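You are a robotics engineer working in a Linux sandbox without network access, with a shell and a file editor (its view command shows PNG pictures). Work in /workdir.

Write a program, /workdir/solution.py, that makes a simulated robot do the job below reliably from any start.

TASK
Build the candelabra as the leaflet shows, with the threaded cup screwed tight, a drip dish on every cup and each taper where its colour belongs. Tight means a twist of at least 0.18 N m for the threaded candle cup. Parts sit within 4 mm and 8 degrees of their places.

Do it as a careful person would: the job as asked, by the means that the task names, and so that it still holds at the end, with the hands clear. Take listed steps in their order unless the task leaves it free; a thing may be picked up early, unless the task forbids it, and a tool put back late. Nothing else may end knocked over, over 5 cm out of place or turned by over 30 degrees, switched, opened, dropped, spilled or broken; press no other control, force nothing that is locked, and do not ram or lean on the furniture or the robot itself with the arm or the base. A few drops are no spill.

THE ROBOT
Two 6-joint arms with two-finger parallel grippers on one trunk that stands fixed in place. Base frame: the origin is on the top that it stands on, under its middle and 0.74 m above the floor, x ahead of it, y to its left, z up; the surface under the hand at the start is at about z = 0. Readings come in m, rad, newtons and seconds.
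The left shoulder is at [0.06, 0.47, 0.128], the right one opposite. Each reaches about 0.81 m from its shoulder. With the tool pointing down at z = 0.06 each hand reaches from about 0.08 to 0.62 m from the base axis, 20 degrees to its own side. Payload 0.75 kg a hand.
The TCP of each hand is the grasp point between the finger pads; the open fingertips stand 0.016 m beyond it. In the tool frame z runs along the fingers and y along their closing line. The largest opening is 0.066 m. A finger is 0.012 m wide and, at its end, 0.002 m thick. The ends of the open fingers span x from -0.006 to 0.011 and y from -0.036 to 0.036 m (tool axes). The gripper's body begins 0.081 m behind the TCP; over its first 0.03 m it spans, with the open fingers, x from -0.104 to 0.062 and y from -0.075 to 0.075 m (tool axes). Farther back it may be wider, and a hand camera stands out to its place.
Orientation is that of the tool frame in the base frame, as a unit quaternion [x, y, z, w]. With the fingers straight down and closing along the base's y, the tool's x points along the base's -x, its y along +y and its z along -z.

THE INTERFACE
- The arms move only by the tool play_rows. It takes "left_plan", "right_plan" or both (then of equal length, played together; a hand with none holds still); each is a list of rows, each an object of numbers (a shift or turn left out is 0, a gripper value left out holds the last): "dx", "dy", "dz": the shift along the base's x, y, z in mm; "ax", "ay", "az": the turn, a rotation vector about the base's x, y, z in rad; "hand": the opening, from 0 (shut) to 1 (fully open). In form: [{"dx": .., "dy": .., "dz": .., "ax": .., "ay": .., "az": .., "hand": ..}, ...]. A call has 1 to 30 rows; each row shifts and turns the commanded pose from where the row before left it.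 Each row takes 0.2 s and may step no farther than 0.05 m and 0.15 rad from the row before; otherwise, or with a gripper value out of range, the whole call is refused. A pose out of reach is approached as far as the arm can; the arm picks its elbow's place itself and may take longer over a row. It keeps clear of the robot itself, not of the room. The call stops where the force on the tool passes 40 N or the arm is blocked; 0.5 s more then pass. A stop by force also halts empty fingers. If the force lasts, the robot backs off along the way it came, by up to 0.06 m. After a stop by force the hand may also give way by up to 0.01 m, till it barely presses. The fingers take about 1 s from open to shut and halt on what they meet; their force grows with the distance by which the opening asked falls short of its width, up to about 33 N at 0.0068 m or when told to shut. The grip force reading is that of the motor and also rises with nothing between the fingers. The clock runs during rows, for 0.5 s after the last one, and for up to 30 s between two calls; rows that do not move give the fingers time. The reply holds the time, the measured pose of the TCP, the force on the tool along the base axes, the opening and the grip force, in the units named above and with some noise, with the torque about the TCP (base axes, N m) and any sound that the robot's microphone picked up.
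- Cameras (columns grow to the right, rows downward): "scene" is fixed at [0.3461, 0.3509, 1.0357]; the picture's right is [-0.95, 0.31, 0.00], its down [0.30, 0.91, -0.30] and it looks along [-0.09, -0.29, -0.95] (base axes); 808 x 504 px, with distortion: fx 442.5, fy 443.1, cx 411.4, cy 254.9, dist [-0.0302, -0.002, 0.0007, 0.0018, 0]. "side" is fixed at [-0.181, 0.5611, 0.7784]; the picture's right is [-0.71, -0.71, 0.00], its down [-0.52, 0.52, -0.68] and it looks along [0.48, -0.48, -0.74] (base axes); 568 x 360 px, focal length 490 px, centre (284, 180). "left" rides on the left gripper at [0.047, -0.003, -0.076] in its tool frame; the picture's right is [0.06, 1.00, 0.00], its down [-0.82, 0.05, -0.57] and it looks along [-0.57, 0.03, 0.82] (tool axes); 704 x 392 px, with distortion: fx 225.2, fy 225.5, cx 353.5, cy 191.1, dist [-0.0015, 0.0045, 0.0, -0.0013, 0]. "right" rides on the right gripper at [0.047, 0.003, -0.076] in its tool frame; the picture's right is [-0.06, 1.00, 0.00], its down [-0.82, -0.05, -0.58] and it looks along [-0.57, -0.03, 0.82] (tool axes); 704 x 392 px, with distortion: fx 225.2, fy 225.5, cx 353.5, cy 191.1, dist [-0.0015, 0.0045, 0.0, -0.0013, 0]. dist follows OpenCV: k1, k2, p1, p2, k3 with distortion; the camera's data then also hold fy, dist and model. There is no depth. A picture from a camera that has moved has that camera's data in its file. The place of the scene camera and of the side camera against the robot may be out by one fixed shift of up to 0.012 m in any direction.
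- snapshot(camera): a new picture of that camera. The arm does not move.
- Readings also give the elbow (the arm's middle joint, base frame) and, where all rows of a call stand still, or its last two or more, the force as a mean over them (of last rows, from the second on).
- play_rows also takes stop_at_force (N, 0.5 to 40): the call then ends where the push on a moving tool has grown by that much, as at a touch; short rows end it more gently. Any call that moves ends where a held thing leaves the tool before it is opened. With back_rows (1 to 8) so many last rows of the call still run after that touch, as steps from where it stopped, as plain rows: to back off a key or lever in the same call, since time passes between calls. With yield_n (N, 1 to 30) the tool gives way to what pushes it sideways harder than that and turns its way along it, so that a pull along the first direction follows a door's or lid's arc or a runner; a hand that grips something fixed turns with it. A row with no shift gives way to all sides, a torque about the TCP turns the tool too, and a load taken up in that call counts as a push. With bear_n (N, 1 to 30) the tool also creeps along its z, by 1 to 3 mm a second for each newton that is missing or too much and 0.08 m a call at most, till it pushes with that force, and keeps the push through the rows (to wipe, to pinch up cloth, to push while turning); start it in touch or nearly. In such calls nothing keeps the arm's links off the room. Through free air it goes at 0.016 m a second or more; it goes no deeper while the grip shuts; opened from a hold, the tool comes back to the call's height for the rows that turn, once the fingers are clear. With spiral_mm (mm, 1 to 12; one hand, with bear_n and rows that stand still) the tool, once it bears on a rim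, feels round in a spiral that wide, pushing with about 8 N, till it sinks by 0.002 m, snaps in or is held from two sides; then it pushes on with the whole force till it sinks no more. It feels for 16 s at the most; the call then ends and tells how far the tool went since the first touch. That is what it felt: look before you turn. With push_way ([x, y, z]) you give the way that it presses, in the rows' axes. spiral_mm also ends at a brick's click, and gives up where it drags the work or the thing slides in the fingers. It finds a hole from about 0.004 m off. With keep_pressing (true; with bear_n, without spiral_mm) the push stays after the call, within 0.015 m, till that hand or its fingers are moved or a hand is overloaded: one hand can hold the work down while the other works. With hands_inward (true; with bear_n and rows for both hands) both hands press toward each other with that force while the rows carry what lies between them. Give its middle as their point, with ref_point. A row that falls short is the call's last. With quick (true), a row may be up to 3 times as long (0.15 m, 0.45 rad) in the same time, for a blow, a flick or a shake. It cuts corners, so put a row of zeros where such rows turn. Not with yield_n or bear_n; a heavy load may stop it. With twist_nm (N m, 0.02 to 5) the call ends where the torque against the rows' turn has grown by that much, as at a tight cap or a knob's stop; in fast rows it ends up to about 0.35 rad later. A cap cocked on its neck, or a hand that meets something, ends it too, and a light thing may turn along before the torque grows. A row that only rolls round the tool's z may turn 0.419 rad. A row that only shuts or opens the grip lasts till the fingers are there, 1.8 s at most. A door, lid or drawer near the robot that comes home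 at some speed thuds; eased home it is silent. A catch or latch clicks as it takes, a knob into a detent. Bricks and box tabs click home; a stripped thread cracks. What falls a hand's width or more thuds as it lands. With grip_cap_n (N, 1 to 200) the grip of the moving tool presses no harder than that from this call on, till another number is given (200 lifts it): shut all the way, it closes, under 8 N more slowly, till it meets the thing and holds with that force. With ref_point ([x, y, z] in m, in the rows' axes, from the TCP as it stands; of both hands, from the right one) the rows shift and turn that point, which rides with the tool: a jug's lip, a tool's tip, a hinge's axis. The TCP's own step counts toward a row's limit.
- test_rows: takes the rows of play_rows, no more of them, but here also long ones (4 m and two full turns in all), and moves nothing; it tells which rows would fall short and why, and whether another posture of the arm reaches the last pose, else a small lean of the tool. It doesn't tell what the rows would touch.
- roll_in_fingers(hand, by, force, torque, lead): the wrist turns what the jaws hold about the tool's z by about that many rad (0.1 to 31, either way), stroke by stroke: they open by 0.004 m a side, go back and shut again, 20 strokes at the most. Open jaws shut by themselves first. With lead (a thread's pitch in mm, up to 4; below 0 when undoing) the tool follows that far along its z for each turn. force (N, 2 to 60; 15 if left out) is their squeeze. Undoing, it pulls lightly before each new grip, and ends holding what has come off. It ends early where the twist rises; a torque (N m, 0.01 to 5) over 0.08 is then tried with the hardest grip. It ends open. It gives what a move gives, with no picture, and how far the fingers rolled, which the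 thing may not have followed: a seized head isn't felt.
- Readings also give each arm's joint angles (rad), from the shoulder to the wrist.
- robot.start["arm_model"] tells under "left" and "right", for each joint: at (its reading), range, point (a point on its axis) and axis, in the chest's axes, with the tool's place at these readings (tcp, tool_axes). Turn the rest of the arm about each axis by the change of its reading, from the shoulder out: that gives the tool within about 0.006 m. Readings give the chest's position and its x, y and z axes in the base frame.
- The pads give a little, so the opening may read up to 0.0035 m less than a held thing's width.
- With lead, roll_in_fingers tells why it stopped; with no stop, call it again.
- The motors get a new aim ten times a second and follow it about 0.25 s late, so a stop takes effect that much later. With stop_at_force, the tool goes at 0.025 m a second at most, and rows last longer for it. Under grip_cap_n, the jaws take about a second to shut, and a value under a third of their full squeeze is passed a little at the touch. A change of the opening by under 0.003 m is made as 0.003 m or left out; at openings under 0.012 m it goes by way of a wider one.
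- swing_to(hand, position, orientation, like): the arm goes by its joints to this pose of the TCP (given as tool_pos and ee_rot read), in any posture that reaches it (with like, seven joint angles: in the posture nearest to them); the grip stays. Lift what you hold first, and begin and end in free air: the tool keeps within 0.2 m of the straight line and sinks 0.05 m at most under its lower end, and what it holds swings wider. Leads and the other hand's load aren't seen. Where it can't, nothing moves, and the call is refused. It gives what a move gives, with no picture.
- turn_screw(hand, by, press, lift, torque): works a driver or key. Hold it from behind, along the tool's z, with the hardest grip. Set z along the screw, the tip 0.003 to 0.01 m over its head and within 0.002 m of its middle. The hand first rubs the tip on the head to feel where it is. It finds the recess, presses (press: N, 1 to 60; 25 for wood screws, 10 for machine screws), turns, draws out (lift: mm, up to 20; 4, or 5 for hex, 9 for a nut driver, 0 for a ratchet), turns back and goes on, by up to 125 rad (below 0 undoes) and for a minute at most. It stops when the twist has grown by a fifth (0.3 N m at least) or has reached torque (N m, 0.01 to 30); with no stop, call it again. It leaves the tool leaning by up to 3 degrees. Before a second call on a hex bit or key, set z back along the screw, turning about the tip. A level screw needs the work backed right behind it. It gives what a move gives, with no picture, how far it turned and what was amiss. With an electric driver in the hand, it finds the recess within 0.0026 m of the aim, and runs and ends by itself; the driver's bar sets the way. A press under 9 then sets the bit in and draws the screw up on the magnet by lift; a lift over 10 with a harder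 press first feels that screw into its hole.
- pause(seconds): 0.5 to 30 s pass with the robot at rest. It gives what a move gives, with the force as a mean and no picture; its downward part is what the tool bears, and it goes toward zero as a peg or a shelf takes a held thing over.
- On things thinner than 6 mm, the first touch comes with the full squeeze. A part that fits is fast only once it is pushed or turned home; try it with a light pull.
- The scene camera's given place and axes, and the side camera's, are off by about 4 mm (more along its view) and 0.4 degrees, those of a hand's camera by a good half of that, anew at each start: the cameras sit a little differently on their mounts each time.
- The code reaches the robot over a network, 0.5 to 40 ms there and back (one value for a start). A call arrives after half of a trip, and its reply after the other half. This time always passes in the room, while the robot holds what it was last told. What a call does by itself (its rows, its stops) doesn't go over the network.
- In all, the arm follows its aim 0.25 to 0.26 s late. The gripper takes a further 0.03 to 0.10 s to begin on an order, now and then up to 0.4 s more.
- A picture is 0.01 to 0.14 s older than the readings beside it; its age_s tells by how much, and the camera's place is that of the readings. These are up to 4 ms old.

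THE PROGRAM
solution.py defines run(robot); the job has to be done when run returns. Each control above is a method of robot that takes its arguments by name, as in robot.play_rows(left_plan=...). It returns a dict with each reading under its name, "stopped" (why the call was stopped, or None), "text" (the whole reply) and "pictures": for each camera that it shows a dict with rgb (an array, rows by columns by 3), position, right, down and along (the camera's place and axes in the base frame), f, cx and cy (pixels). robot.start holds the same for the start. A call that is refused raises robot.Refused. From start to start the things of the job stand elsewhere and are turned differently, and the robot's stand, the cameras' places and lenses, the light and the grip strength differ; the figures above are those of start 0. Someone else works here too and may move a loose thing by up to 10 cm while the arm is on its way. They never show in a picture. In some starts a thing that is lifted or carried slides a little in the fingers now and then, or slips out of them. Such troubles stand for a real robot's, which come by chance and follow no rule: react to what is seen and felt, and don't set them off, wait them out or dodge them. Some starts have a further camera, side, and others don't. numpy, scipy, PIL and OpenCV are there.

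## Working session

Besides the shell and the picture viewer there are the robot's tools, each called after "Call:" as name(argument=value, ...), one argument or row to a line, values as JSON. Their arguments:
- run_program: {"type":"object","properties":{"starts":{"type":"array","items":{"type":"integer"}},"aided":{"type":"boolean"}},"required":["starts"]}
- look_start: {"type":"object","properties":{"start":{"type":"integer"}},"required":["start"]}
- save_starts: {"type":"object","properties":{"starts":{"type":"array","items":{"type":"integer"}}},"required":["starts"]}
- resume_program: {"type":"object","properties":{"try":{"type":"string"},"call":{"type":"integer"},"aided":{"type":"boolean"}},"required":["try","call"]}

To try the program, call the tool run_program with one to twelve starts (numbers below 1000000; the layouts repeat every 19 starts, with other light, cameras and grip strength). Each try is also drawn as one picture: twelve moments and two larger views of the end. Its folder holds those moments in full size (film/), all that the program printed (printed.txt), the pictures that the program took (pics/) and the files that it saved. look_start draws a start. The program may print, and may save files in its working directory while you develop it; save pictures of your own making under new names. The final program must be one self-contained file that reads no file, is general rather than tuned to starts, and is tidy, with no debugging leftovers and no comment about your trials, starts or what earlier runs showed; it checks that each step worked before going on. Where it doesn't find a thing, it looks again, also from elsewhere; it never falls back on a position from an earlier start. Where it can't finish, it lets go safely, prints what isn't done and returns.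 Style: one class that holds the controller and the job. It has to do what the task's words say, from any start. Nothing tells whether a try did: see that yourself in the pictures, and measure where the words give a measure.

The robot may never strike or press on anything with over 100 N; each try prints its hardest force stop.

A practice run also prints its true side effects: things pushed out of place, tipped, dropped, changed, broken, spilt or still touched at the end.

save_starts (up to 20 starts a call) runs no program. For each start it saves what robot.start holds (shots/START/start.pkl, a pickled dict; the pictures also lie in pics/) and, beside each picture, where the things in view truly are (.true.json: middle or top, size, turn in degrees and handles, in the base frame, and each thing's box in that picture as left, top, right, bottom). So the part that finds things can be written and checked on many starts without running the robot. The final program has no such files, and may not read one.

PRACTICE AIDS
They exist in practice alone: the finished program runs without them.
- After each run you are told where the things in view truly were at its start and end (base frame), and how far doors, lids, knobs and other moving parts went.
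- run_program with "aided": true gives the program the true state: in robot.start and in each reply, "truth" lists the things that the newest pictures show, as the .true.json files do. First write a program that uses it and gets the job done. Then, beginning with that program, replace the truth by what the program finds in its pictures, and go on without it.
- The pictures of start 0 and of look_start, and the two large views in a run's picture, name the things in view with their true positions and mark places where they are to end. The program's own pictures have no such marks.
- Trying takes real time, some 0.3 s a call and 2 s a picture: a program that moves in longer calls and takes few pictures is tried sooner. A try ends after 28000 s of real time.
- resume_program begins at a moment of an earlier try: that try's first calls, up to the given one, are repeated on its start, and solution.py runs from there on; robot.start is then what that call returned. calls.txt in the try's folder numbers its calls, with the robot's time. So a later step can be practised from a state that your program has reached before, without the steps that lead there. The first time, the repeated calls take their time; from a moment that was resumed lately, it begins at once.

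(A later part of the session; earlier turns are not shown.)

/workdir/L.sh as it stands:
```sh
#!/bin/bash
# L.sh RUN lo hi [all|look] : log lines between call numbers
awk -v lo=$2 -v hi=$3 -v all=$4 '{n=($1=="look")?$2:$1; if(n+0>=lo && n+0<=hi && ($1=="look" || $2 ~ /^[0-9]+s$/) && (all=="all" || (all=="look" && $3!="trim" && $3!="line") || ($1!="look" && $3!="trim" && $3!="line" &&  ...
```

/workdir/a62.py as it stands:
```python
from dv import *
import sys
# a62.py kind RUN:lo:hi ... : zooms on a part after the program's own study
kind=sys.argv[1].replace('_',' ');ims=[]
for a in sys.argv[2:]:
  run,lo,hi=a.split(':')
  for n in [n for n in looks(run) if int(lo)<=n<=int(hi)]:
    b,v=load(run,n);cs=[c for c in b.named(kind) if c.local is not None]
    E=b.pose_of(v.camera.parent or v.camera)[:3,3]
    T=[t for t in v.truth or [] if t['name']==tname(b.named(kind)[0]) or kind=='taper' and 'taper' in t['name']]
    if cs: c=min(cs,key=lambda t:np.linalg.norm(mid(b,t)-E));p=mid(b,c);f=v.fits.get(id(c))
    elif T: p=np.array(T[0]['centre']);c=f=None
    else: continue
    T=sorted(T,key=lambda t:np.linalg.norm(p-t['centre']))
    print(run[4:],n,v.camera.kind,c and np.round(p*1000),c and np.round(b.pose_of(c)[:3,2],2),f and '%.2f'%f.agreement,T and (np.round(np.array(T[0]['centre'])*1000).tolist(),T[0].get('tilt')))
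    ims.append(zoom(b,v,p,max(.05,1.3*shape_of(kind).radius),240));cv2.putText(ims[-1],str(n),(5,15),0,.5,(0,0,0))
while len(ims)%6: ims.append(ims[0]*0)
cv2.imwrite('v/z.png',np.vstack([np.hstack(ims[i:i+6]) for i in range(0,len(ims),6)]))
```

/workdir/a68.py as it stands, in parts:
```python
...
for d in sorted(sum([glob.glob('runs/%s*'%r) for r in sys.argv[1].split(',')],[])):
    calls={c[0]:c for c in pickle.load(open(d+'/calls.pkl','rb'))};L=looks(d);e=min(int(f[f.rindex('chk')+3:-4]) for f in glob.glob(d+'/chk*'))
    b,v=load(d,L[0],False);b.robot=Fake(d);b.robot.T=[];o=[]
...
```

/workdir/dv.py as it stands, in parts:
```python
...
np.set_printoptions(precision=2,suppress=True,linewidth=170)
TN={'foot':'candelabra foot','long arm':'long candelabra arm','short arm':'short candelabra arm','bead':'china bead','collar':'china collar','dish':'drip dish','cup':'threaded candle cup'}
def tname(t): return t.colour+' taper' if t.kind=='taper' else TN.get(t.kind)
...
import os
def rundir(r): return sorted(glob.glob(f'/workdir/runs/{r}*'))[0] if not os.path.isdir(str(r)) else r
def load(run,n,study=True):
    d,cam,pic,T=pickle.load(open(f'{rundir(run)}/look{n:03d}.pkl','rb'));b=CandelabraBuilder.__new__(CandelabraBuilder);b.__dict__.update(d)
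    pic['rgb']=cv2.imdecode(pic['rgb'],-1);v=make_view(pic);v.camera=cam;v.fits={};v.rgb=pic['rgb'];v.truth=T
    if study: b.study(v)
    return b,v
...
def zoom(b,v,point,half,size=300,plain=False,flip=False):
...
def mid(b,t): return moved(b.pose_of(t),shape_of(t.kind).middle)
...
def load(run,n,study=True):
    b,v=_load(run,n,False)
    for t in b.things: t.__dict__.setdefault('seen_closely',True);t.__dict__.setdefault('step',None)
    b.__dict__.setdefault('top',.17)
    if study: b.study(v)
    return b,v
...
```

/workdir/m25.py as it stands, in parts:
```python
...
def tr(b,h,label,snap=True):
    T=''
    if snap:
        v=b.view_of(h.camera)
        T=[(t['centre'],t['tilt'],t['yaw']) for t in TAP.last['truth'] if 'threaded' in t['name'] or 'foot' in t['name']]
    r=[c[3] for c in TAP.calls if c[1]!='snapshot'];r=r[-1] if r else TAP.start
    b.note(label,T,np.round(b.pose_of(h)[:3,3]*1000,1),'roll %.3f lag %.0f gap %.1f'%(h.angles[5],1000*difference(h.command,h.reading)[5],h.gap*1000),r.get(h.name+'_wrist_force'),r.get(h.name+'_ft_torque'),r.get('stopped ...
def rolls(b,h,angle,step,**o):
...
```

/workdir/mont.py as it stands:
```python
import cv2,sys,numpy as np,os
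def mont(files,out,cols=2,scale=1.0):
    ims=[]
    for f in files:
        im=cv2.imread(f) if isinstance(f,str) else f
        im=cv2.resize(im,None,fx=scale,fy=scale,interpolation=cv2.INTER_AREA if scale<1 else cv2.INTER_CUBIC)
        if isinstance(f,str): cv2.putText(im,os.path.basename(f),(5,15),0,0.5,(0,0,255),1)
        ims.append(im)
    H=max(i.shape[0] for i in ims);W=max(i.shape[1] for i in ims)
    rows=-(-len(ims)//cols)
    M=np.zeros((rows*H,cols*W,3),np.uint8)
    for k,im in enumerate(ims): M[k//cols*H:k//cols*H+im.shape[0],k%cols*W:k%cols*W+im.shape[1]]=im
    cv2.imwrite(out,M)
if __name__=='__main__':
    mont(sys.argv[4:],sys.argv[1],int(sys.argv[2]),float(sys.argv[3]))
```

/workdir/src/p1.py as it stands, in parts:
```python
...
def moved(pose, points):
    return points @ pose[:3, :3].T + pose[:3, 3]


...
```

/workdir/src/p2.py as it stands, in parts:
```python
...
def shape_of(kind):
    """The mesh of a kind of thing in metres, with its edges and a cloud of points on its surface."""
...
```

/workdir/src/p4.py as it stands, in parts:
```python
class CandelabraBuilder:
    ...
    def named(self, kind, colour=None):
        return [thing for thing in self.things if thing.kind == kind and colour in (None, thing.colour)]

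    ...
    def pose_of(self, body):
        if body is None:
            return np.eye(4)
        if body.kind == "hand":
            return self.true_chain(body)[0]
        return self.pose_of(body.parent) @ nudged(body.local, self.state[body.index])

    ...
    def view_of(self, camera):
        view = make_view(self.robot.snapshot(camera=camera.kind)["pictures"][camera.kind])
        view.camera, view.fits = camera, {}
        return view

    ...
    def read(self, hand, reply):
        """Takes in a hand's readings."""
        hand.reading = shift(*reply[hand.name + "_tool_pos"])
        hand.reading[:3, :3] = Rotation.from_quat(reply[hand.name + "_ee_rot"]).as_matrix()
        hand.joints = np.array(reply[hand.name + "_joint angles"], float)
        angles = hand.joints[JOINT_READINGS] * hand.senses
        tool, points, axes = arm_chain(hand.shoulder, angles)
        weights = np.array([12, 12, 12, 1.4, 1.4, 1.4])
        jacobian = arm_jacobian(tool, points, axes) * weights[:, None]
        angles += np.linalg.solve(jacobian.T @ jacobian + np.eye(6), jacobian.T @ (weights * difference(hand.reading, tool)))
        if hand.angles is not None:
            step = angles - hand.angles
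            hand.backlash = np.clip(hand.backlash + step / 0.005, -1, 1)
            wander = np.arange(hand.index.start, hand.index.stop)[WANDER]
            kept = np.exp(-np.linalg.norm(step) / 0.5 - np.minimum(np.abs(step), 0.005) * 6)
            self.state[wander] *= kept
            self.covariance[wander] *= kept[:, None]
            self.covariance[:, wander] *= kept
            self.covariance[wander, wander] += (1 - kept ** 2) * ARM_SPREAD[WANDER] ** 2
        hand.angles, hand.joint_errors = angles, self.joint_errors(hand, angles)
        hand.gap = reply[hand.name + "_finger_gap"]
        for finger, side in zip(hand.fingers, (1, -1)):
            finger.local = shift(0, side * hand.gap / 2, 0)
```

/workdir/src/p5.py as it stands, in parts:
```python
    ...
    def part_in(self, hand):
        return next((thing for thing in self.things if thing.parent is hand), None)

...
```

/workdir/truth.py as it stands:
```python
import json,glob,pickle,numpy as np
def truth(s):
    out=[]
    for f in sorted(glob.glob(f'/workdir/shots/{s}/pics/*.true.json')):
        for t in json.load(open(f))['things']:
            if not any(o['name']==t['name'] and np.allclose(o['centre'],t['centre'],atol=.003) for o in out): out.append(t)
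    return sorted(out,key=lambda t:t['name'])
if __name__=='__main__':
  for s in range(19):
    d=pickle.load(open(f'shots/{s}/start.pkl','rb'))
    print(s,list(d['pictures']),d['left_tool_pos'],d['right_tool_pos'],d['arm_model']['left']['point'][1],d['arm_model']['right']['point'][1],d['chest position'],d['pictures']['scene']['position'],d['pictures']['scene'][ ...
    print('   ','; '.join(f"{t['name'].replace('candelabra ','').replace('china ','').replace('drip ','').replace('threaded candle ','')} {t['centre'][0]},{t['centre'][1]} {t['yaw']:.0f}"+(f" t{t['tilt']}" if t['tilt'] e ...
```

View /workdir/v/o.png

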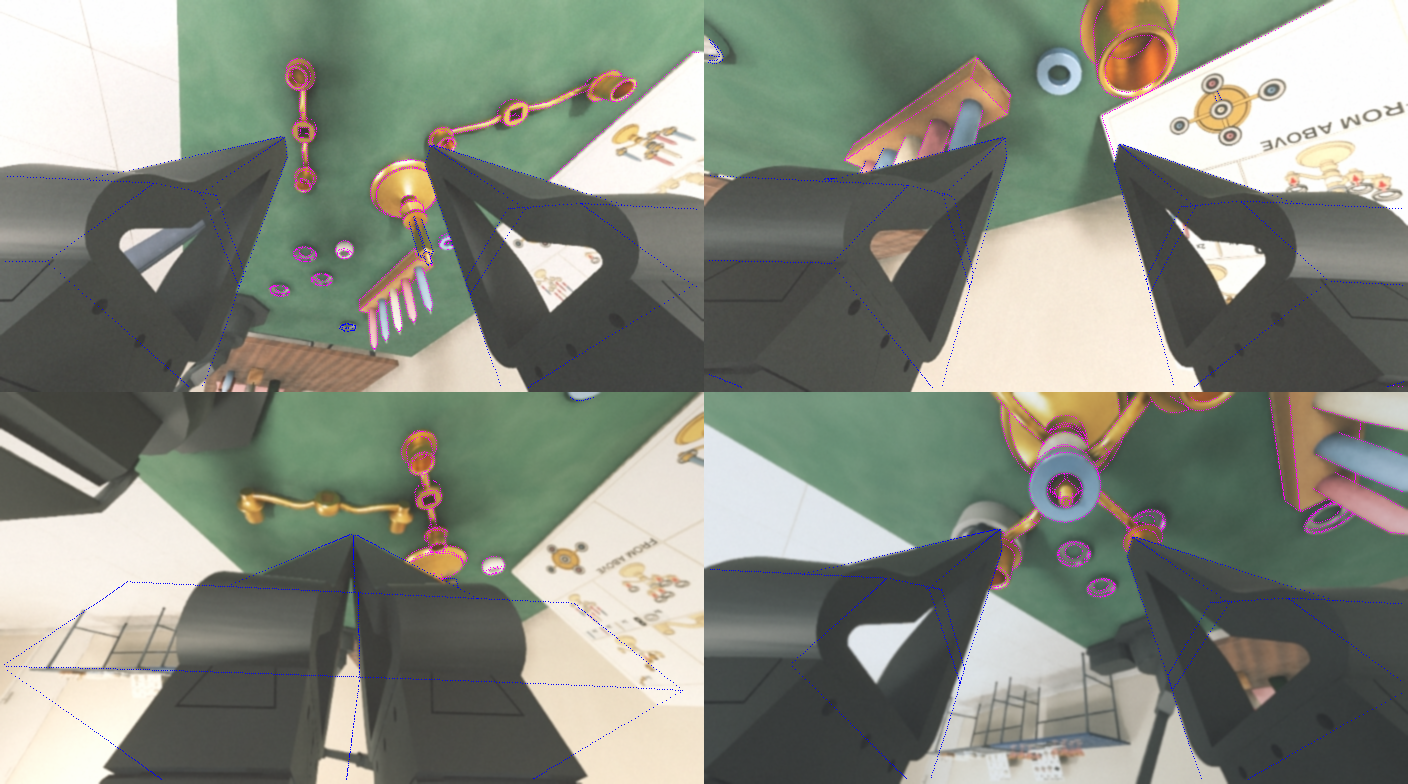

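```bash
cd /workdir; cat > a74.py <<'E'
# a74.py RUN... : when loose things truly jumped while not near-held
from dv import *
for r in sys.argv[1:]:
 for d in sorted(glob.glob(f'runs/{r}*')):
  C=pickle.load(open(d+'/calls.pkl','rb'));s=int(d.split('start')[1]);last={}
  T0=truth(s%19);out=[]
  names=['candelabra foot','long candelabra arm','short candelabra arm','china bead','china collar','threaded candle cup','drip dish']
  home=[t for t in T0 if t['name'] in names];seen=set()
  for n,name,kw,rep in C:
    if name!='snapshot': hp=[np.array(rep.get(h+'_tool_pos',[9,9,9])) for h in('left','right')];continue
    for t in rep.get('truth') or []:
      if t['name'] in names and t['centre'][2]<(.09 if 'foot' in t['name'] else .03) and not any(o['name']==t['name'] and np.linalg.norm(np.subtract(o['centre'],t['centre'])[:2])<.004 for o in home):
        o=min([o for o in home if o['name']==t['name']],key=lambda o:np.linalg.norm(np.subtract(o['centre'],t['centre'])))
        out.append('%d:%s %s->%s t%d hand%.0f'%(n,t['name'].split()[0 if 'arm' in t['name'] else -1],np.int32(np.array(o['centre'][:2])*1000),np.int32(np.array(t['centre'][:2])*1000),t['tilt'],min(np.linalg.norm(h[:2]-o['centre'][:2]) for h in hp)*1000));home.append(t)
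  print(d[5:],'; '.join(out))
E
python a74.py 032; ./L.sh 032_start11 410 545 look | grep -v down | cut -c1-150 | head -60
```

```text
032_start11 26:foot [255 134]->[255 230] t0 hand21; 56:foot [255 230]->[272 199] t0 hand31; 213:cup [ 42 174]->[405 423] t0 hand441; 541:dish [536  82]->[503  29] t0 hand108
032_start14 46:foot [417  49]->[344  52] t0 hand78; 197:cup [ 79 249]->[178 143] t90 hand151; 218:cup [178 143]->[460 323] t0 hand333
032_start15 47:long [127 325]->[174 268] t86 hand164
032_start16 178:cup [357 191]->[459  58] t0 hand167; 193:cup [459  58]->[474  87] t0 hand6; 212:cup [459  58]->[ 534 -366] t0 hand428
032_start17 
032_start18 179:cup [125 214]->[121 117] t0 hand90; 203:cup [121 117]->[ 524 -366] t0 hand466
032_start2 37:long [303 345]->[350 423] t0 hand6; 210:cup [163 175]->[502  61] t90 hand355; 233:cup [502  61]->[463 218] t0 hand159
032_start3 48:foot [297   2]->[278  36] t0 hand41; 64:short [285 327]->[334 301] t0 hand131; 127:short [334 301]->[330 302] t0 hand139; 149:short [330 302]->[325 303] t0 hand141; 155:short [325 303]->[326 307] t0 hand137; 264:cup [412 289]->[382 258] t0 hand40
032_start4 179:cup [395 295]->[385 279] t0 hand16; 407:dish [296 -57]->[204 -90] t0 hand114
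032_start5 
032_start6 170:cup [396 227]->[425 301] t103 hand16; 190:cup [396 227]->[142 122] t0 hand272; 242:cup [396 227]->[ 541 -462] t0 hand387
032_start7 56:long [ 13 217]->[460  77] t0 hand393; 153:short [150 278]->[100 242] t0 hand1; 227:cup [419 470]->[518  -7] t76 hand472; 246:cup [419 470]->[320 259] t0 hand232
410 717s lowered 0 [-0.8 0.3 -0.4 | -0.1 0.3 -0.8]
 look 411 left: foo+84 lon+57 sho+81 bea+90 col+83 tap+93 tap+94 tap+92 dis+94
411 717s looked 0 [-0.7 0.4 -0.2 | -0.2 0.1 -0.7]
 look 414 left: lon+78 sho+66 cup+85 bea+82 col+60 tap+100 tap+87 tap+100 tap+85 tap+98 rac+89 dis+99 dis+74 dis+86 dis+87
414 720s left [-0.323, -0.076, -0.036]
414 720s CHK
414 720s leg dish right 1 4.88 51.74
 look 421 right: foo+57 lon+69 sho+56 cup+78 bea+80 col+86 tap+81 tap+94 tap+63 rac+98 dis+69 dis!38 dis+71 dis+86 dis+58
 look 423 right: foo+71 lon+69 sho!50 cup!45 bea+80 col+80 tap+86 rac+88 dis+61 dis+59 dis+93 dis!46
427 745s grip dish 51.10
 look 429 right: foo+78 lon+71 sho+59 cup!50 bea+93 col+84 tap+90 tap+84 tap+62 rac+99 dis+62 dis+87 dis+84 dis+100
 look 432 right: lea+76 sho+90 cup+92 dis+85 dis+72
 look 434 right: lea+84 sho+74 cup+82 col!50 dis+88 dis+88 dis+76
 look 436 right: lea+87 sho+78 cup+88 col!45 dis+79 dis+83 dis+76
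438 759s lowered 0 [0.2 0.2 -25.1 | -0.5 0.5 -0.4]
 look 439 right: lea+96 sho+74 cup+91 col!50 dis+88 dis+90 dis+85
439 759s looked 0 [0.1 -0.0 -25.3 | -0.9 0.4 -0.4]
 look 441 right: lea+83 sho+80 cup+88 col!41 dis+82 dis+85 dis+79
 look 444 right: lea+83 sho+78 cup+88 col!37 dis+82 dis+83 dis+81
446 766s lowered 1 [-0.0 -0.2 -24.6 | -1.6 0.5 -0.2]
 look 447 right: lea+81 sho+70 cup+93 col+56 dis+94 dis+90 dis+90
447 766s looked 1 [0.1 -0.1 -25.0 | -1.9 0.4 -0.2]
 look 449 right: lea+81 sho+79 cup+87 col!48 dis+83 dis+86 dis+83
 look 452 right: lea+81 sho+77 cup+87 col!43 dis+90 dis+81 dis+81
 look 456 right: lea+82 sho+80 cup+92 col+57 dis+83 dis+83 dis+82
 look 459 right: lea+80 sho+75 cup+90 col!40 dis+94 dis+86 dis+86
467 788s lowered 2 [0.1 -0.1 -16.5 | -5.8 1.3 0.2]
 look 468 right: lea+63 sho+66 cup+90 col+74 dis+94 dis+85 dis+41
468 788s looked 2 [0.5 -1.0 -15.4 | -5.2 1.2 0.2]
 look 470 right: lea+72 sho+60 cup+71 col+69 dis+87 dis+91 dis+60
 look 477 right: lea+100 sho+77 cup+76 col!49 dis+79 dis+86 dis+43
478 803s accept out of reach
478 803s TROUBLE the right arm was stopped on its way
478 803s CHK
 look 481 right: lea+87 lon!27 sho!38 cup+56 col+64 dis+77 dis+55 dis!42
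 look 483 right: lea+75 lon!36 sho+78 cup+67 col+94 dis+82 dis+87 dis+59 dis+73
 look 490 right: lea+68 lon!46 sho+72 cup+76 col+94 dis+63 dis+88 dis+59 dis+64
 look 495 right: lea!42 lon!45 sho+71 cup+64 bea+69 col+76 dis+67 dis+84 dis+60 dis+67
497 828s lowered 0 [-1.0 0.8 -22.2 | 0.0 0.0 0.2]
 look 498 right: lea!43 lon!34 sho+69 cup+58 bea+69 col+86 dis+79 dis+79 dis+57 dis+73
498 828s looked 0 [-0.8 0.2 -22.4 | -0.3 0.0 0.0]
 look 500 right: lea+64 lon!40 sho+74 cup+74 col+95 dis+72 dis+86 dis+60 dis+66
 look 505 right: lea!41 lon!41 sho+73 cup+65 bea+62 col+72 dis+74 dis+76 dis+56 dis+71
507 838s lowered 1 [-1.0 0.1 -22.1 | -1.2 0.3 0.2]
 look 508 right: lea!41 lon!24 sho+68 cup!64 bea+70 col+73 dis+83 dis+79 dis+61 dis+70
508 838s looked 1 [-0.6 -0.1 -21.8 | -1.9 0.5 -0.1]
 look 510 right: lea+81 lon!41 sho+81 cup+81 col+97 dis+77 dis+80 dis+58 dis+68
 look 516 right: lea!52 lon!35 sho+78 cup+62 bea+67 col+62 dis+75 dis+81 dis+58 dis+71
519 852s lowered 2 [-0.9 -1.2 -19.0 | -3.0 0.8 -0.5]
 look 520 right: lea!51 lon!43 sho+67 cup!43 bea+79 col+88 dis+80 dis+79 dis+50 dis+69
520 852s looked 2 [-0.8 -1.1 -19.9 | -2.5 0.7 -0.5]
 look 522 right: lea+63 lon!32 sho+69 cup+65 bea+60 col+82 dis+74 dis+77 dis+58 dis+73
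 look 527 right: lea!44 lon!39 sho+68 cup+63 bea!42 col+73 dis+78 dis+77 dis+60 dis+78
532 868s accept out of reach
532 868s TROUBLE the right arm was stopped on its way
532 868s CHK
 look 535 right: foo+98 tap+77 dis+38
 look 541 right: foo+99 tap+77 dis!37 MISSING dish
541 883s TROUBLE the dish isn't where it was
541 883s CHK
```

```bash
cd /workdir; ./L.sh 032_start11 430 480 all | grep -v look | cut -c1-100 | head -50;  ./L.sh 032_start11 527 546 all | cut -c1-120; python a62.py dish 032_start11:423:447 032_start11:495:500 032_start11:535:541
```

```text
434 755s line [0.0 -0.2 -10.9 | -0.2 0.4 -0.2]
435 757s trim [-0.1 0.3 -1.5 | -0.2 0.4 -0.1]
436 757s line [0.0 0.2 -1.6 | -0.2 0.4 -0.3]
437 758s down [0.4 0.8 -25.9 | 0.0 0.0 0.0]
438 759s down [0.2 0.2 -25.1 | 0.0 0.0 0.0]
438 759s lowered 0 [0.2 0.2 -25.1 | -0.5 0.5 -0.4]
441 761s line [-0.5 0.5 -5.0 | -1.0 0.5 -0.5]
442 763s trim [-0.9 0.1 -6.0 | -1.2 0.6 -0.3]
443 764s trim [-0.0 0.0 -0.9 | -1.0 0.5 -0.4]
444 764s line [0.3 -0.3 -1.2 | -1.1 0.5 -0.4]
445 766s down [0.3 0.3 -24.9 | 0.0 0.0 0.0]
446 766s down [-0.0 -0.2 -24.6 | 0.0 0.0 0.0]
446 766s lowered 1 [-0.0 -0.2 -24.6 | -1.6 0.5 -0.2]
449 768s line [1.2 1.8 -2.5 | -1.6 0.4 -0.4]
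450 770s trim [0.0 0.7 -13.8 | -2.5 0.8 -0.3]
451 772s trim [0.1 -0.2 -1.1 | -2.4 0.6 -0.2]
452 772s line [0.5 -0.4 -1.4 | -2.4 0.6 -0.2]
453 774s trim [0.8 -0.4 -0.1 | -2.4 0.5 -0.2]
454 775s trim [0.6 0.3 4.1 | -2.1 0.5 -0.3]
455 777s trim [0.5 0.3 0.3 | -2.2 0.6 -0.3]
456 777s line [0.3 0.6 0.4 | -2.2 0.5 -0.2]
457 779s trim [-0.1 -0.3 -7.2 | -2.8 0.7 -0.1]
458 780s trim [-0.4 0.2 1.8 | -2.4 0.5 -0.1]
459 780s line [-0.2 0.2 1.5 | -2.4 0.5 -0.1]
460 782s down [-0.7 -1.0 -24.7 | 0.0 0.0 0.0]
461 782s down [-0.2 -1.0 -22.6 | 0.0 0.0 0.0]
462 783s down [0.2 -1.2 -21.0 | 0.0 0.0 0.0]
463 784s down [0.3 -0.7 -19.0 | 0.0 0.0 0.0]
464 785s down [0.1 -1.0 -16.5 | 0.0 0.0 0.0]
465 786s down [0.4 0.2 -16.8 | 0.0 0.0 0.0]
466 787s down [0.2 -0.3 -16.6 | 0.0 0.0 0.0]
467 788s down [0.1 -0.1 -16.5 | 0.0 0.0 0.0]
467 788s lowered 2 [0.1 -0.1 -16.5 | -5.8 1.3 0.2]
470 791s line [-0.5 -0.4 16.6 | -8.0 2.1 -0.3]
472 795s trim [1.2 -2.4 3.8 | 0.5 0.2 -0.1]
473 796s trim [0.4 -0.9 10.4 | 1.2 -0.1 -0.1]
474 798s trim [0.4 -0.9 2.5 | 1.3 -0.3 -0.1]
475 800s trim [-0.8 -1.1 5.1 | 1.5 -0.4 -0.0]
476 801s trim [-0.9 -1.3 5.8 | 1.8 -0.6 0.1]
477 801s line [-0.9 2.4 6.5 | 2.3 -0.8 0.5]
478 803s accept out of reach
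478 803s TROUBLE the right arm was stopped on its way
478 803s CHK
 look 527 right: lea!44 lon!39 sho+68 cup+63 bea!42 col+73 dis+78 dis+77 dis+60 dis+78
527 861s line [-1.2 -3.1 -1.1 | -8.3 1.8 -0.6]
529 865s trim [2.4 -3.9 9.6 | 0.7 -0.1 -0.4]
530 866s trim [1.3 -0.8 0.3 | 0.8 -0.1 -0.2]
531 868s trim [0.8 -1.4 11.9 | 1.6 -0.3 -0.3]
532 868s accept out of reach
532 868s TROUBLE the right arm was stopped on its way
532 868s CHK
 look 535 right: foo+98 tap+77 dis+38
537 879s down [0.2 0.2 -6.5 | 0.0 0.0 0.0]
538 880s down [0.2 -0.2 -0.5 | 0.0 0.0 0.0]
 look 541 right: foo+99 tap+77 dis!37 MISSING dish
541 883s TROUBLE the dish isn't where it was
541 883s CHK
 look 542 right: foo+97 tap+84 MISSING dish
542 883s TROUBLE no dish can be brought to its place
542 883s CHK
 look 543 right: foo+75 tap+85 MISSING dish
543 883s TROUBLE no dish can be brought to its place
543 883s CHK
 look 544 right: foo!28 tap+83
544 883s leg dish left 1 1.35 27.06
start11 423 right [489. -88.   5.] [-0.  0.  1.] 0.59 ([495.0, -85.0, 6.0], 0)
start11 429 right [487. -88.  67.] [-0.01  0.01  1.  ] 0.84 ([492.0, -85.0, 68.0], 1)
start11 432 right [265. 195. 234.] [-0.01 -0.    1.  ] 0.72 ([270.0, 195.0, 235.0], 1)
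start11 434 right [267. 195. 223.] [-0.01 -0.01  1.  ] 0.76 ([272.0, 196.0, 224.0], 1)
start11 436 right [267. 195. 214.] [-0.01 -0.01  1.  ] 0.76 ([272.0, 195.0, 215.0], 1)
start11 439 right [267. 195. 208.] [-0.01 -0.02  1.  ] 0.85 ([272.0, 196.0, 209.0], 1)
start11 441 right [267. 194. 217.] [-0.01 -0.02  1.  ] 0.79 ([272.0, 194.0, 218.0], 1)
start11 444 right [266. 195. 213.] [-0.01 -0.03  1.  ] 0.81 ([271.0, 195.0, 214.0], 1)
start11 447 right [267. 196. 208.] [-0.01 -0.04  1.  ] 0.90 ([272.0, 196.0, 209.0], 2)
start11 495 right [267. 196. 211.] [-0. -0.  1.] 0.60 ([264.0, 178.0, 212.0], 13)
start11 498 right [268. 196. 205.] [-0.   -0.01  1.  ] 0.56 ([264.0, 177.0, 206.0], 13)
start11 500 right [268. 195. 219.] [-0.   -0.01  1.  ] 0.62 ([264.0, 176.0, 221.0], 13)
start11 535 right [500.  -3.  86.] [ 0.   -1.    0.01] 0.38 ([503.0, -3.0, 110.0], 74)
start11 541 right [500.  -0.  27.] [ 0. -1.  0.] 0.37 ([503.0, 29.0, 6.0], 0)
```

View /workdir/v/z.png

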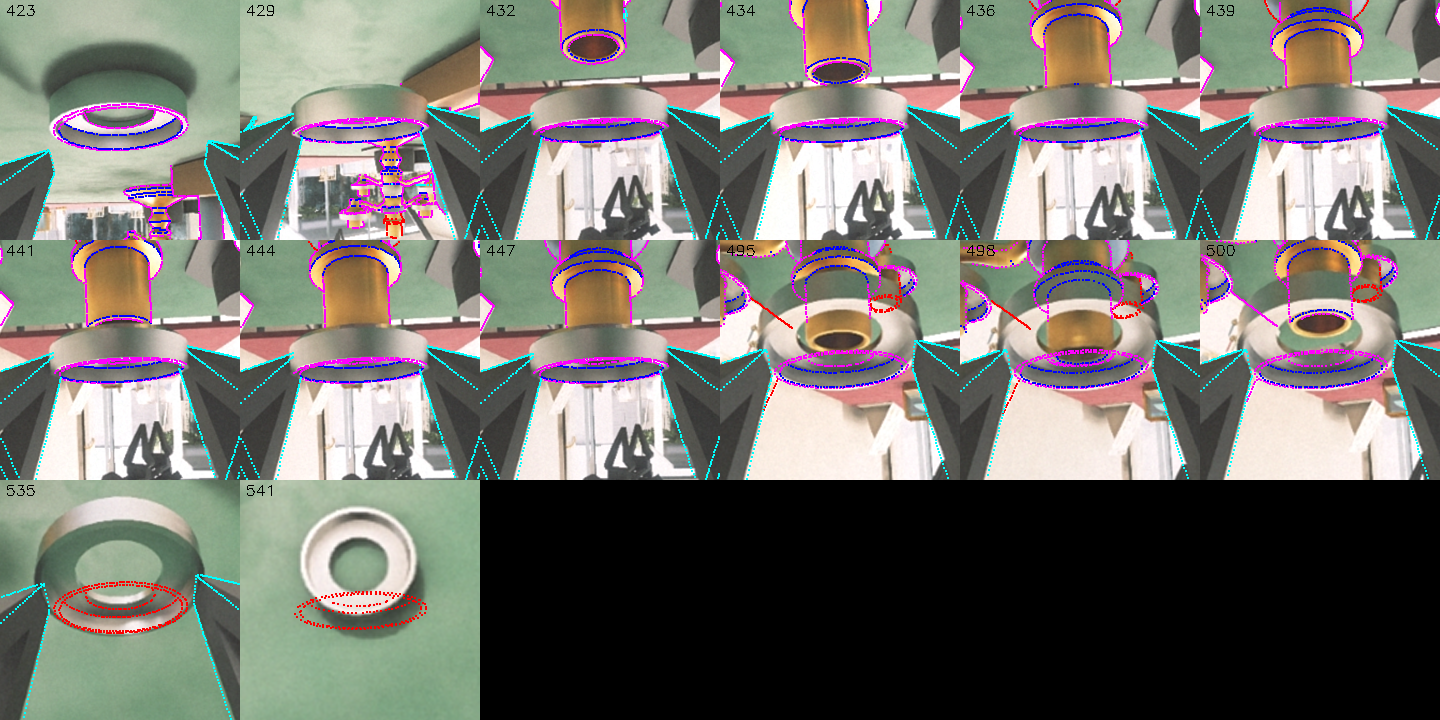

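```bash
cd /workdir; cat > a75.py <<'E'
import sys,glob,collections
S=collections.defaultdict(list)
for run in sys.argv[1:]:
  for d in sorted(glob.glob('runs/%s_*'%run)):
    cur=None
    for l in open(d+'/log.txt'):
        w=l.split()
        if len(w)<3 or w[0]=='look': continue
        if w[2]=='leg':
            cur=None
            if w[-3]=='1': cur=dict(low=0,trim=0,tr=0,at=d[5:8]+d[14:]+':'+w[0]);S[w[3],round(float(w[-1])/6.5)*6.5].append(cur)
        elif cur is None: continue
        elif w[2]=='lowered': cur['low']+=1
        elif w[2]=='trim': cur['trim']+=1
        elif w[2]=='TROUBLE' and cur['trim']+cur['low']: cur['tr']+=1
        elif w[2]=='left': cur=None
for k in sorted(S):
    v=[c for c in S[k] if c['low']+c['trim']]
    if v: print(k,len(v),'trims %.1f'%(sum(c['trim'] for c in v)/len(v)),'multi',[(c['at'],c['low'],c['tr']) for c in v if c['low']>1 or c['tr']])
E
python a75.py 031 032;  ./L.sh 032_start4 366 452 look | grep -v down | cut -c1-130 | head -50
```

```text
('bead', 13.0) 9 trims 3.1 multi [('0322:85', 3, 0)]
('bead', 26.0) 10 trims 1.9 multi []
('bead', 45.5) 2 trims 3.0 multi []
('bead', 52.0) 1 trims 3.0 multi []
('collar', 13.0) 13 trims 1.8 multi []
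('collar', 26.0) 8 trims 2.8 multi []
('cup', 0.0) 18 trims 5.1 multi [('0318:186', 2, 0), ('0319:250', 2, 0), ('03214:218', 2, 0), ('0324:179', 2, 0)]
('dish', 0.0) 1 trims 4.0 multi []
('dish', 13.0) 35 trims 3.9 multi [('03214:347', 2, 0)]
('dish', 26.0) 29 trims 4.2 multi [('0318:427', 1, 6)]
('dish', 39.0) 17 trims 4.6 multi []
('dish', 45.5) 3 trims 4.7 multi []
('dish', 52.0) 3 trims 15.7 multi [('03211:414', 6, 5)]
('long', 13.0) 16 trims 2.1 multi [('0323:57', 2, 0)]
('long', 26.0) 6 trims 2.0 multi []
('short', 13.0) 14 trims 2.1 multi []
('short', 26.0) 8 trims 2.5 multi []
('taper', 13.0) 33 trims 6.2 multi [('03110:524', 2, 0)]
('taper', 19.5) 2 trims 4.0 multi []
('taper', 26.0) 17 trims 6.6 multi []
('taper', 39.0) 16 trims 6.5 multi [('0310:531', 2, 0)]
('taper', 45.5) 7 trims 52.7 multi [('0314:496', 26, 3)]
 look 366 right: lea+92 foo+91 lon+62 sho+56 bea+89 dis+95 dis+90 dis+95
366 610s looked 0 [-0.2 0.4 -0.5 | -0.7 -0.1 0.4]
 look 369 right: lea+87 foo+82 lon+91 sho+73 cup+88 bea+91 col+95 tap+100 dis+100 dis+77
369 613s left [0.231, 0.4, 0.258]
369 613s CHK
369 613s leg dish right 1 6.22 52.00
 look 373 right: lea+98 foo+68 lon!47 sho+62 cup+64 dis+84 dis+70 dis+99 dis+84
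 look 375 right: lea!52 foo!45 lon!49 sho!48 bea+67 dis+85 dis+82 dis+86 dis!73
377 631s grip dish 53.10
 look 379 right: lea+97 foo+71 lon+60 sho!45 cup+91 dis+88 dis+77 dis+70 dis+63
 look 383 right: lea+93 lon+63 sho+64 cup+84 bea+81 col+93 dis+83 dis+57 dis+84
 look 385 right: lea+87 lon+56 sho+66 cup+98 bea+87 col+91 dis+86 dis+64
385 647s TROUBLE the dish is out of sight
385 647s CHK
 look 389 right: lea+94 lon+57 sho+65 cup+81 bea+91 col+92 dis+82 dis+62
389 651s TROUBLE the dish is out of sight
389 651s CHK
 look 392 right: lea+73 lon+78 sho+76 cup+75 col!51 dis+64
392 656s TROUBLE the dish is out of sight
392 656s CHK
 look 395 right: lea+92 lon+59 sho+67 cup+85 bea+76 col+89 dis+83 dis+63
395 661s TROUBLE the dish is out of sight
395 661s CHK
 look 399 right: dis+57
 look 407 right: dis!45 MISSING dish
407 682s TROUBLE the dish isn't where it was
407 682s CHK
 look 408 right: 
408 682s leg dish left 1 7.29 51.95
 look 415 left: tap+74 tap+69 rac+86 dis+72 dis+96
 look 417 left: rac+77 dis+95
419 712s grip dish 50.80
 look 421 left: tap+62 tap+86 rac+89 dis+75 dis+80
 look 425 left: lon+83 sho+71 cup+91 bea+76 col+90 tap+92 tap+100 tap+98 tap!36 tap+100 rac!53 dis+80 dis+100 dis+79
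 look 427 left: lon+70 sho+68 cup+89 bea+86 col+96 tap+92 tap+97 tap+98 tap!35 tap+93 rac!53 dis+85 dis+86 dis+65 dis+74
 look 429 left: lon+63 sho+67 cup+89 bea+90 col+89 tap+97 tap+100 tap+96 tap!35 tap+98 rac!52 dis+86 dis+79 dis+69 dis+78
435 734s lowered 0 [-0.1 0.5 -0.7 | -0.2 0.1 0.3]
 look 436 left: foo+84 lon+58 sho+67 bea+86 col+98 tap+94 tap+89 tap+98 tap!45 tap+100 rac!42 dis+86 dis+74 dis+77
436 734s looked 0 [-0.3 0.5 -0.7 | -0.0 0.1 0.2]
 look 439 left: lon+86 sho+69 cup+75 col+79 tap+91 tap+100 tap+93 tap!34 tap+98 rac+79 dis+78 dis+88 dis+67 dis+97
439 737s left [-0.081, 0.812, -0.617]
439 737s CHK
439 737s TROUBLE no dish can be brought to its place
439 737s CHK
 look 442 left: dis+100 MISSING dish
442 744s TROUBLE no dish can be brought to its place
442 744s CHK
 look 445 left: 
445 754s leg dish right 3 9.18 46.13
 look 452 right: dis!11 MISSING dish
```

```bash
cd /workdir; cat > a76.py <<'E'
from dv import *
# a76.py kind RUN:n ... zoom on the held (or nearest to the hand) part incl. truth
kind=sys.argv[1].replace('_',' ');ims=[]
for a in sys.argv[2:]:
  run,*ns=a.split(':')
  for n in map(int,ns):
    b,v=load(run,n);h=v.camera.parent;H=b.pose_of(h)[:3,3];c=b.part_in(h) or min([t for t in b.named(kind) if t.local is not None],key=lambda t:np.linalg.norm(mid(b,t)-H),default=None)
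    p=mid(b,c) if c and np.linalg.norm(mid(b,c)-H)<.12 else moved(b.pose_of(h),[0,0,.07]);f=v.fits.get(id(c))
    T=sorted([t for t in v.truth if kind.split()[0] in t['name']],key=lambda t:np.linalg.norm(p-t['centre']))
    print(run[4:],n,np.round(p*1000),c and np.round(b.pose_of(c)[:3,2],2),f and 'agr %.2f sup %.2f n%d tab%.2f col%.2f'%(f.agreement,f.support,f.size,f.table,f.colour),T and (np.round(np.array(T[0]['centre'])*1000).tolist(),T[0].get('tilt')),'gap %.1f'%(h.gap*1000))
    ims.append(zoom(b,v,p,max(.05,1.3*shape_of(kind).radius),240));cv2.putText(ims[-1],str(n),(5,15),0,.5,(0,0,255))
while len(ims)%6: ims.append(ims[0]*0)
cv2.imwrite('v/z.png',np.vstack([np.hstack(ims[i:i+6]) for i in range(0,len(ims),6)]))
E
python a76.py dish 032_start4:373:375:379:383:385:389:399:407:408:442:445:452
```

```text
start4 373 [314. -39. 114.] [0.01 0.   1.  ] agr 0.67 sup 0.49 n111 tab0.06 col0.48 ([316.0, -39.0, 114.0], 0) gap 66.0
start4 375 [294. -57.   5.] [-0. -0.  1.] agr 0.86 sup 0.32 n244 tab0.19 col0.55 ([296.0, -57.0, 6.0], 0) gap 66.0
start4 379 [295. -59.  68.] [-0.    0.11  0.99] agr 0.70 sup 0.40 n184 tab0.01 col0.76 ([297.0, -57.0, 67.0], 0) gap 53.1
start4 383 [388.  75. 203.] [0.02 0.01 1.  ] agr 0.72 sup 0.28 n185 tab0.00 col0.82 ([390.0, 78.0, 200.0], 5) gap 53.1
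start4 385 [386.  77. 191.] [0.01 0.01 1.  ] None ([388.0, 79.0, 188.0], 5) gap 53.1
start4 389 [388.  77. 202.] [0.   0.01 1.  ] None ([390.0, 79.0, 199.0], 5) gap 53.1
start4 399 [ 199. -120.   89.] [ 0.   -1.   -0.01] agr 0.57 sup 0.30 n188 tab0.30 col0.54 ([200.0, -119.0, 86.0], 84) gap 53.1
start4 407 [ 201. -115.   27.] [ 0. -1. -0.] agr 0.45 sup 0.19 n113 tab0.51 col0.35 ([204.0, -90.0, 6.0], 0) gap 62.0
start4 408 [203. -86.  39.] [0.01 0.01 1.  ] None ([204.0, -90.0, 6.0], 0) gap 62.0
start4 442 [313. -39. 114.] [0.01 0.01 1.  ] agr 1.00 sup 0.71 n86 tab0.00 col0.91 ([316.0, -39.0, 114.0], 0) gap 61.7
start4 445 [52. 78. 86.] [0.   0.01 1.  ] None ([230.0, 67.0, 155.0], 0) gap 61.7
start4 452 [ 43. -10.  27.] [-0.86  0.5   0.02] agr 0.20 sup 0.11 n227 tab0.02 col0.66 ([204.0, -90.0, 6.0], 0) gap 66.0
```

View /workdir/v/z.png

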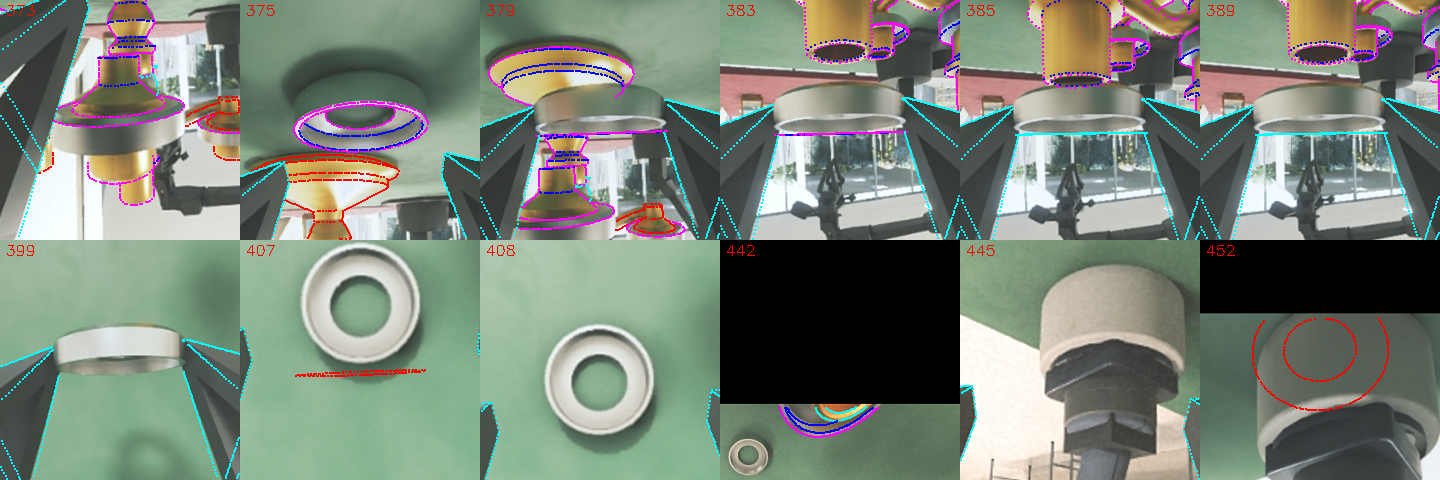

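```bash
cd /workdir; ./L.sh 032_start6 186 243 look | grep -v down | cut -c1-130 | grep -v "look 2[23]"; ./L.sh 032_start16 178 212 look | grep -v down | cut -c1-100; python a76.py cup 032_start6:195:197:205:207:223:225 032_start16:183:185:193:197:199
```

```text
190 328s CHK
 look 190 left: foo!0 cup+90 dis+94
190 328s leg cup right 2 2.59 26.97
 look 196 right: cup+58
 look 198 right: cup+68
200 350s grip cup 36.50
201 352s TROUBLE the fingers missed the cup
201 352s CHK
202 354s leg cup right 2 3.45 27.03
 look 205 right: cup+58
 look 207 right: cup+51
209 361s grip cup 36.70
210 363s TROUBLE the fingers missed the cup
210 363s CHK
211 365s leg cup right 2 3.97 26.91
 look 214 right: cup+57
 look 216 right: cup+43
218 374s grip cup 36.70
219 375s TROUBLE the fingers missed the cup
219 375s CHK
220 377s leg cup right 2 4.92 39.97
227 385s grip cup 23.10
242 407s CHK
 look 242 right: lea+61 foo!25 cup+90 tap+81 tap+87 rac+58
243 409s leg cup right 1 1.59 0.05
178 285s CHK
 look 178 left: foo+93 cup+93 tap+81 tap+98 rac+70 dis+100
178 285s leg cup right 2 2.22 26.95
 look 184 right: lea+75 cup+70
 look 186 right: lea+82 cup+69 dis+92
188 307s grip cup 0.00
189 308s TROUBLE the fingers missed the cup
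189 308s CHK
190 310s leg cup right 2 3.28 27.02
 look 193 right: lea+76 cup!16 MISSING cup
193 313s TROUBLE the cup isn't where it was
193 313s CHK
 look 194 right: lea+69
194 313s leg cup right 2 3.78 40.05
 look 197 right: lea+72 cup+90
 look 199 right: lea+73 cup+71
201 322s grip cup 26.90
 look 203 right: lea+77 cup+78
 look 206 right: cup+87
212 338s CHK
 look 212 right: cup+74
212 338s leg cup right 1 1.38 0.10Traceback (most recent call last):
  File "/workdir/a76.py", line 7, in <module>
    b,v=load(run,n);h=v.camera.parent;H=b.pose_of(h)[:3,3];c=b.part_in(h) or min([t for t in b.named(kind) if t.local is not None],key=lambda t:np.linalg.norm(mid(b,t)-H),default=None)
        ~~~~^^^^^^^
  File "/workdir/dv.py", line 46, in load
    b,v=_load2(run,n,False)
        ~~~~~~^^^^^^^^^^^^^
  File "/workdir/dv.py", line 39, in load
    b,v=_load(run,n,False)
        ~~~~~^^^^^^^^^^^^^
  File "/workdir/dv.py", line 21, in load
    d,cam,pic,T=pickle.load(open(f'{rundir(run)}/look{n:03d}.pkl','rb'));b=CandelabraBuilder.__new__(CandelabraBuilder);b.__dict__.update(d)
                            ~~~~^^^^^^^^^^^^^^^^^^^^^^^^^^^^^^^^^^^^^^^
FileNotFoundError: [Errno 2] No such file or directory: '/workdir/runs/032_start6/look195.pkl'
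```

```bash
cd /workdir; python a76.py cup 032_start6:190:196:198:205:207:216 032_start16:178:184:186:193:197:199
```

```text
start6 190 [142. 119.  23.] [0. 0. 1.] agr 0.90 sup 0.51 n134 tab0.00 col0.88 ([142.0, 122.0, 23.0], 0) gap 43.0
start6 196 [142. 119.  23.] [0. 0. 1.] agr 0.58 sup 0.30 n203 tab0.00 col0.41 ([142.0, 122.0, 23.0], 0) gap 47.0
start6 198 [142. 119.  23.] [0. 0. 1.] agr 0.68 sup 0.38 n251 tab0.00 col0.34 ([142.0, 122.0, 23.0], 0) gap 47.0
start6 205 [141. 121.  23.] [0. 0. 1.] agr 0.58 sup 0.33 n202 tab0.00 col0.49 ([143.0, 123.0, 23.0], 0) gap 46.4
start6 207 [141. 121.  23.] [0. 0. 1.] agr 0.51 sup 0.28 n247 tab0.00 col0.47 ([143.0, 123.0, 23.0], 0) gap 46.4
start6 216 [143. 121.  23.] [0. 0. 1.] agr 0.43 sup 0.17 n231 tab0.00 col0.39 ([144.0, 123.0, 23.0], 0) gap 46.6
start16 178 [461.  60.  23.] [0. 0. 1.] agr 0.88 sup 0.57 n139 tab0.00 col0.88 ([459.0, 58.0, 23.0], 0) gap 43.3
start16 184 [461.  60.  23.] [ 0. -0.  1.] agr 0.70 sup 0.38 n212 tab0.00 col0.60 ([459.0, 58.0, 23.0], 0) gap 47.2
start16 186 [461.  59.  23.] [ 0. -0.  1.] agr 0.69 sup 0.33 n250 tab0.01 col0.43 ([459.0, 58.0, 23.0], 0) gap 47.2
start16 193 [461.  59.  23.] [ 0. -0.  1.] agr 0.16 sup 0.11 n197 tab0.52 col0.24 ([474.0, 87.0, 23.0], 0) gap 47.2
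start16 197 [476.  89.  23.] [ 0. -0.  1.] agr 0.90 sup 0.38 n158 tab0.00 col0.72 ([474.0, 87.0, 23.0], 0) gap 47.2
start16 199 [476.  89.  23.] [ 0. -0.  1.] agr 0.71 sup 0.36 n276 tab0.00 col0.40 ([474.0, 87.0, 23.0], 0) gap 47.2
```

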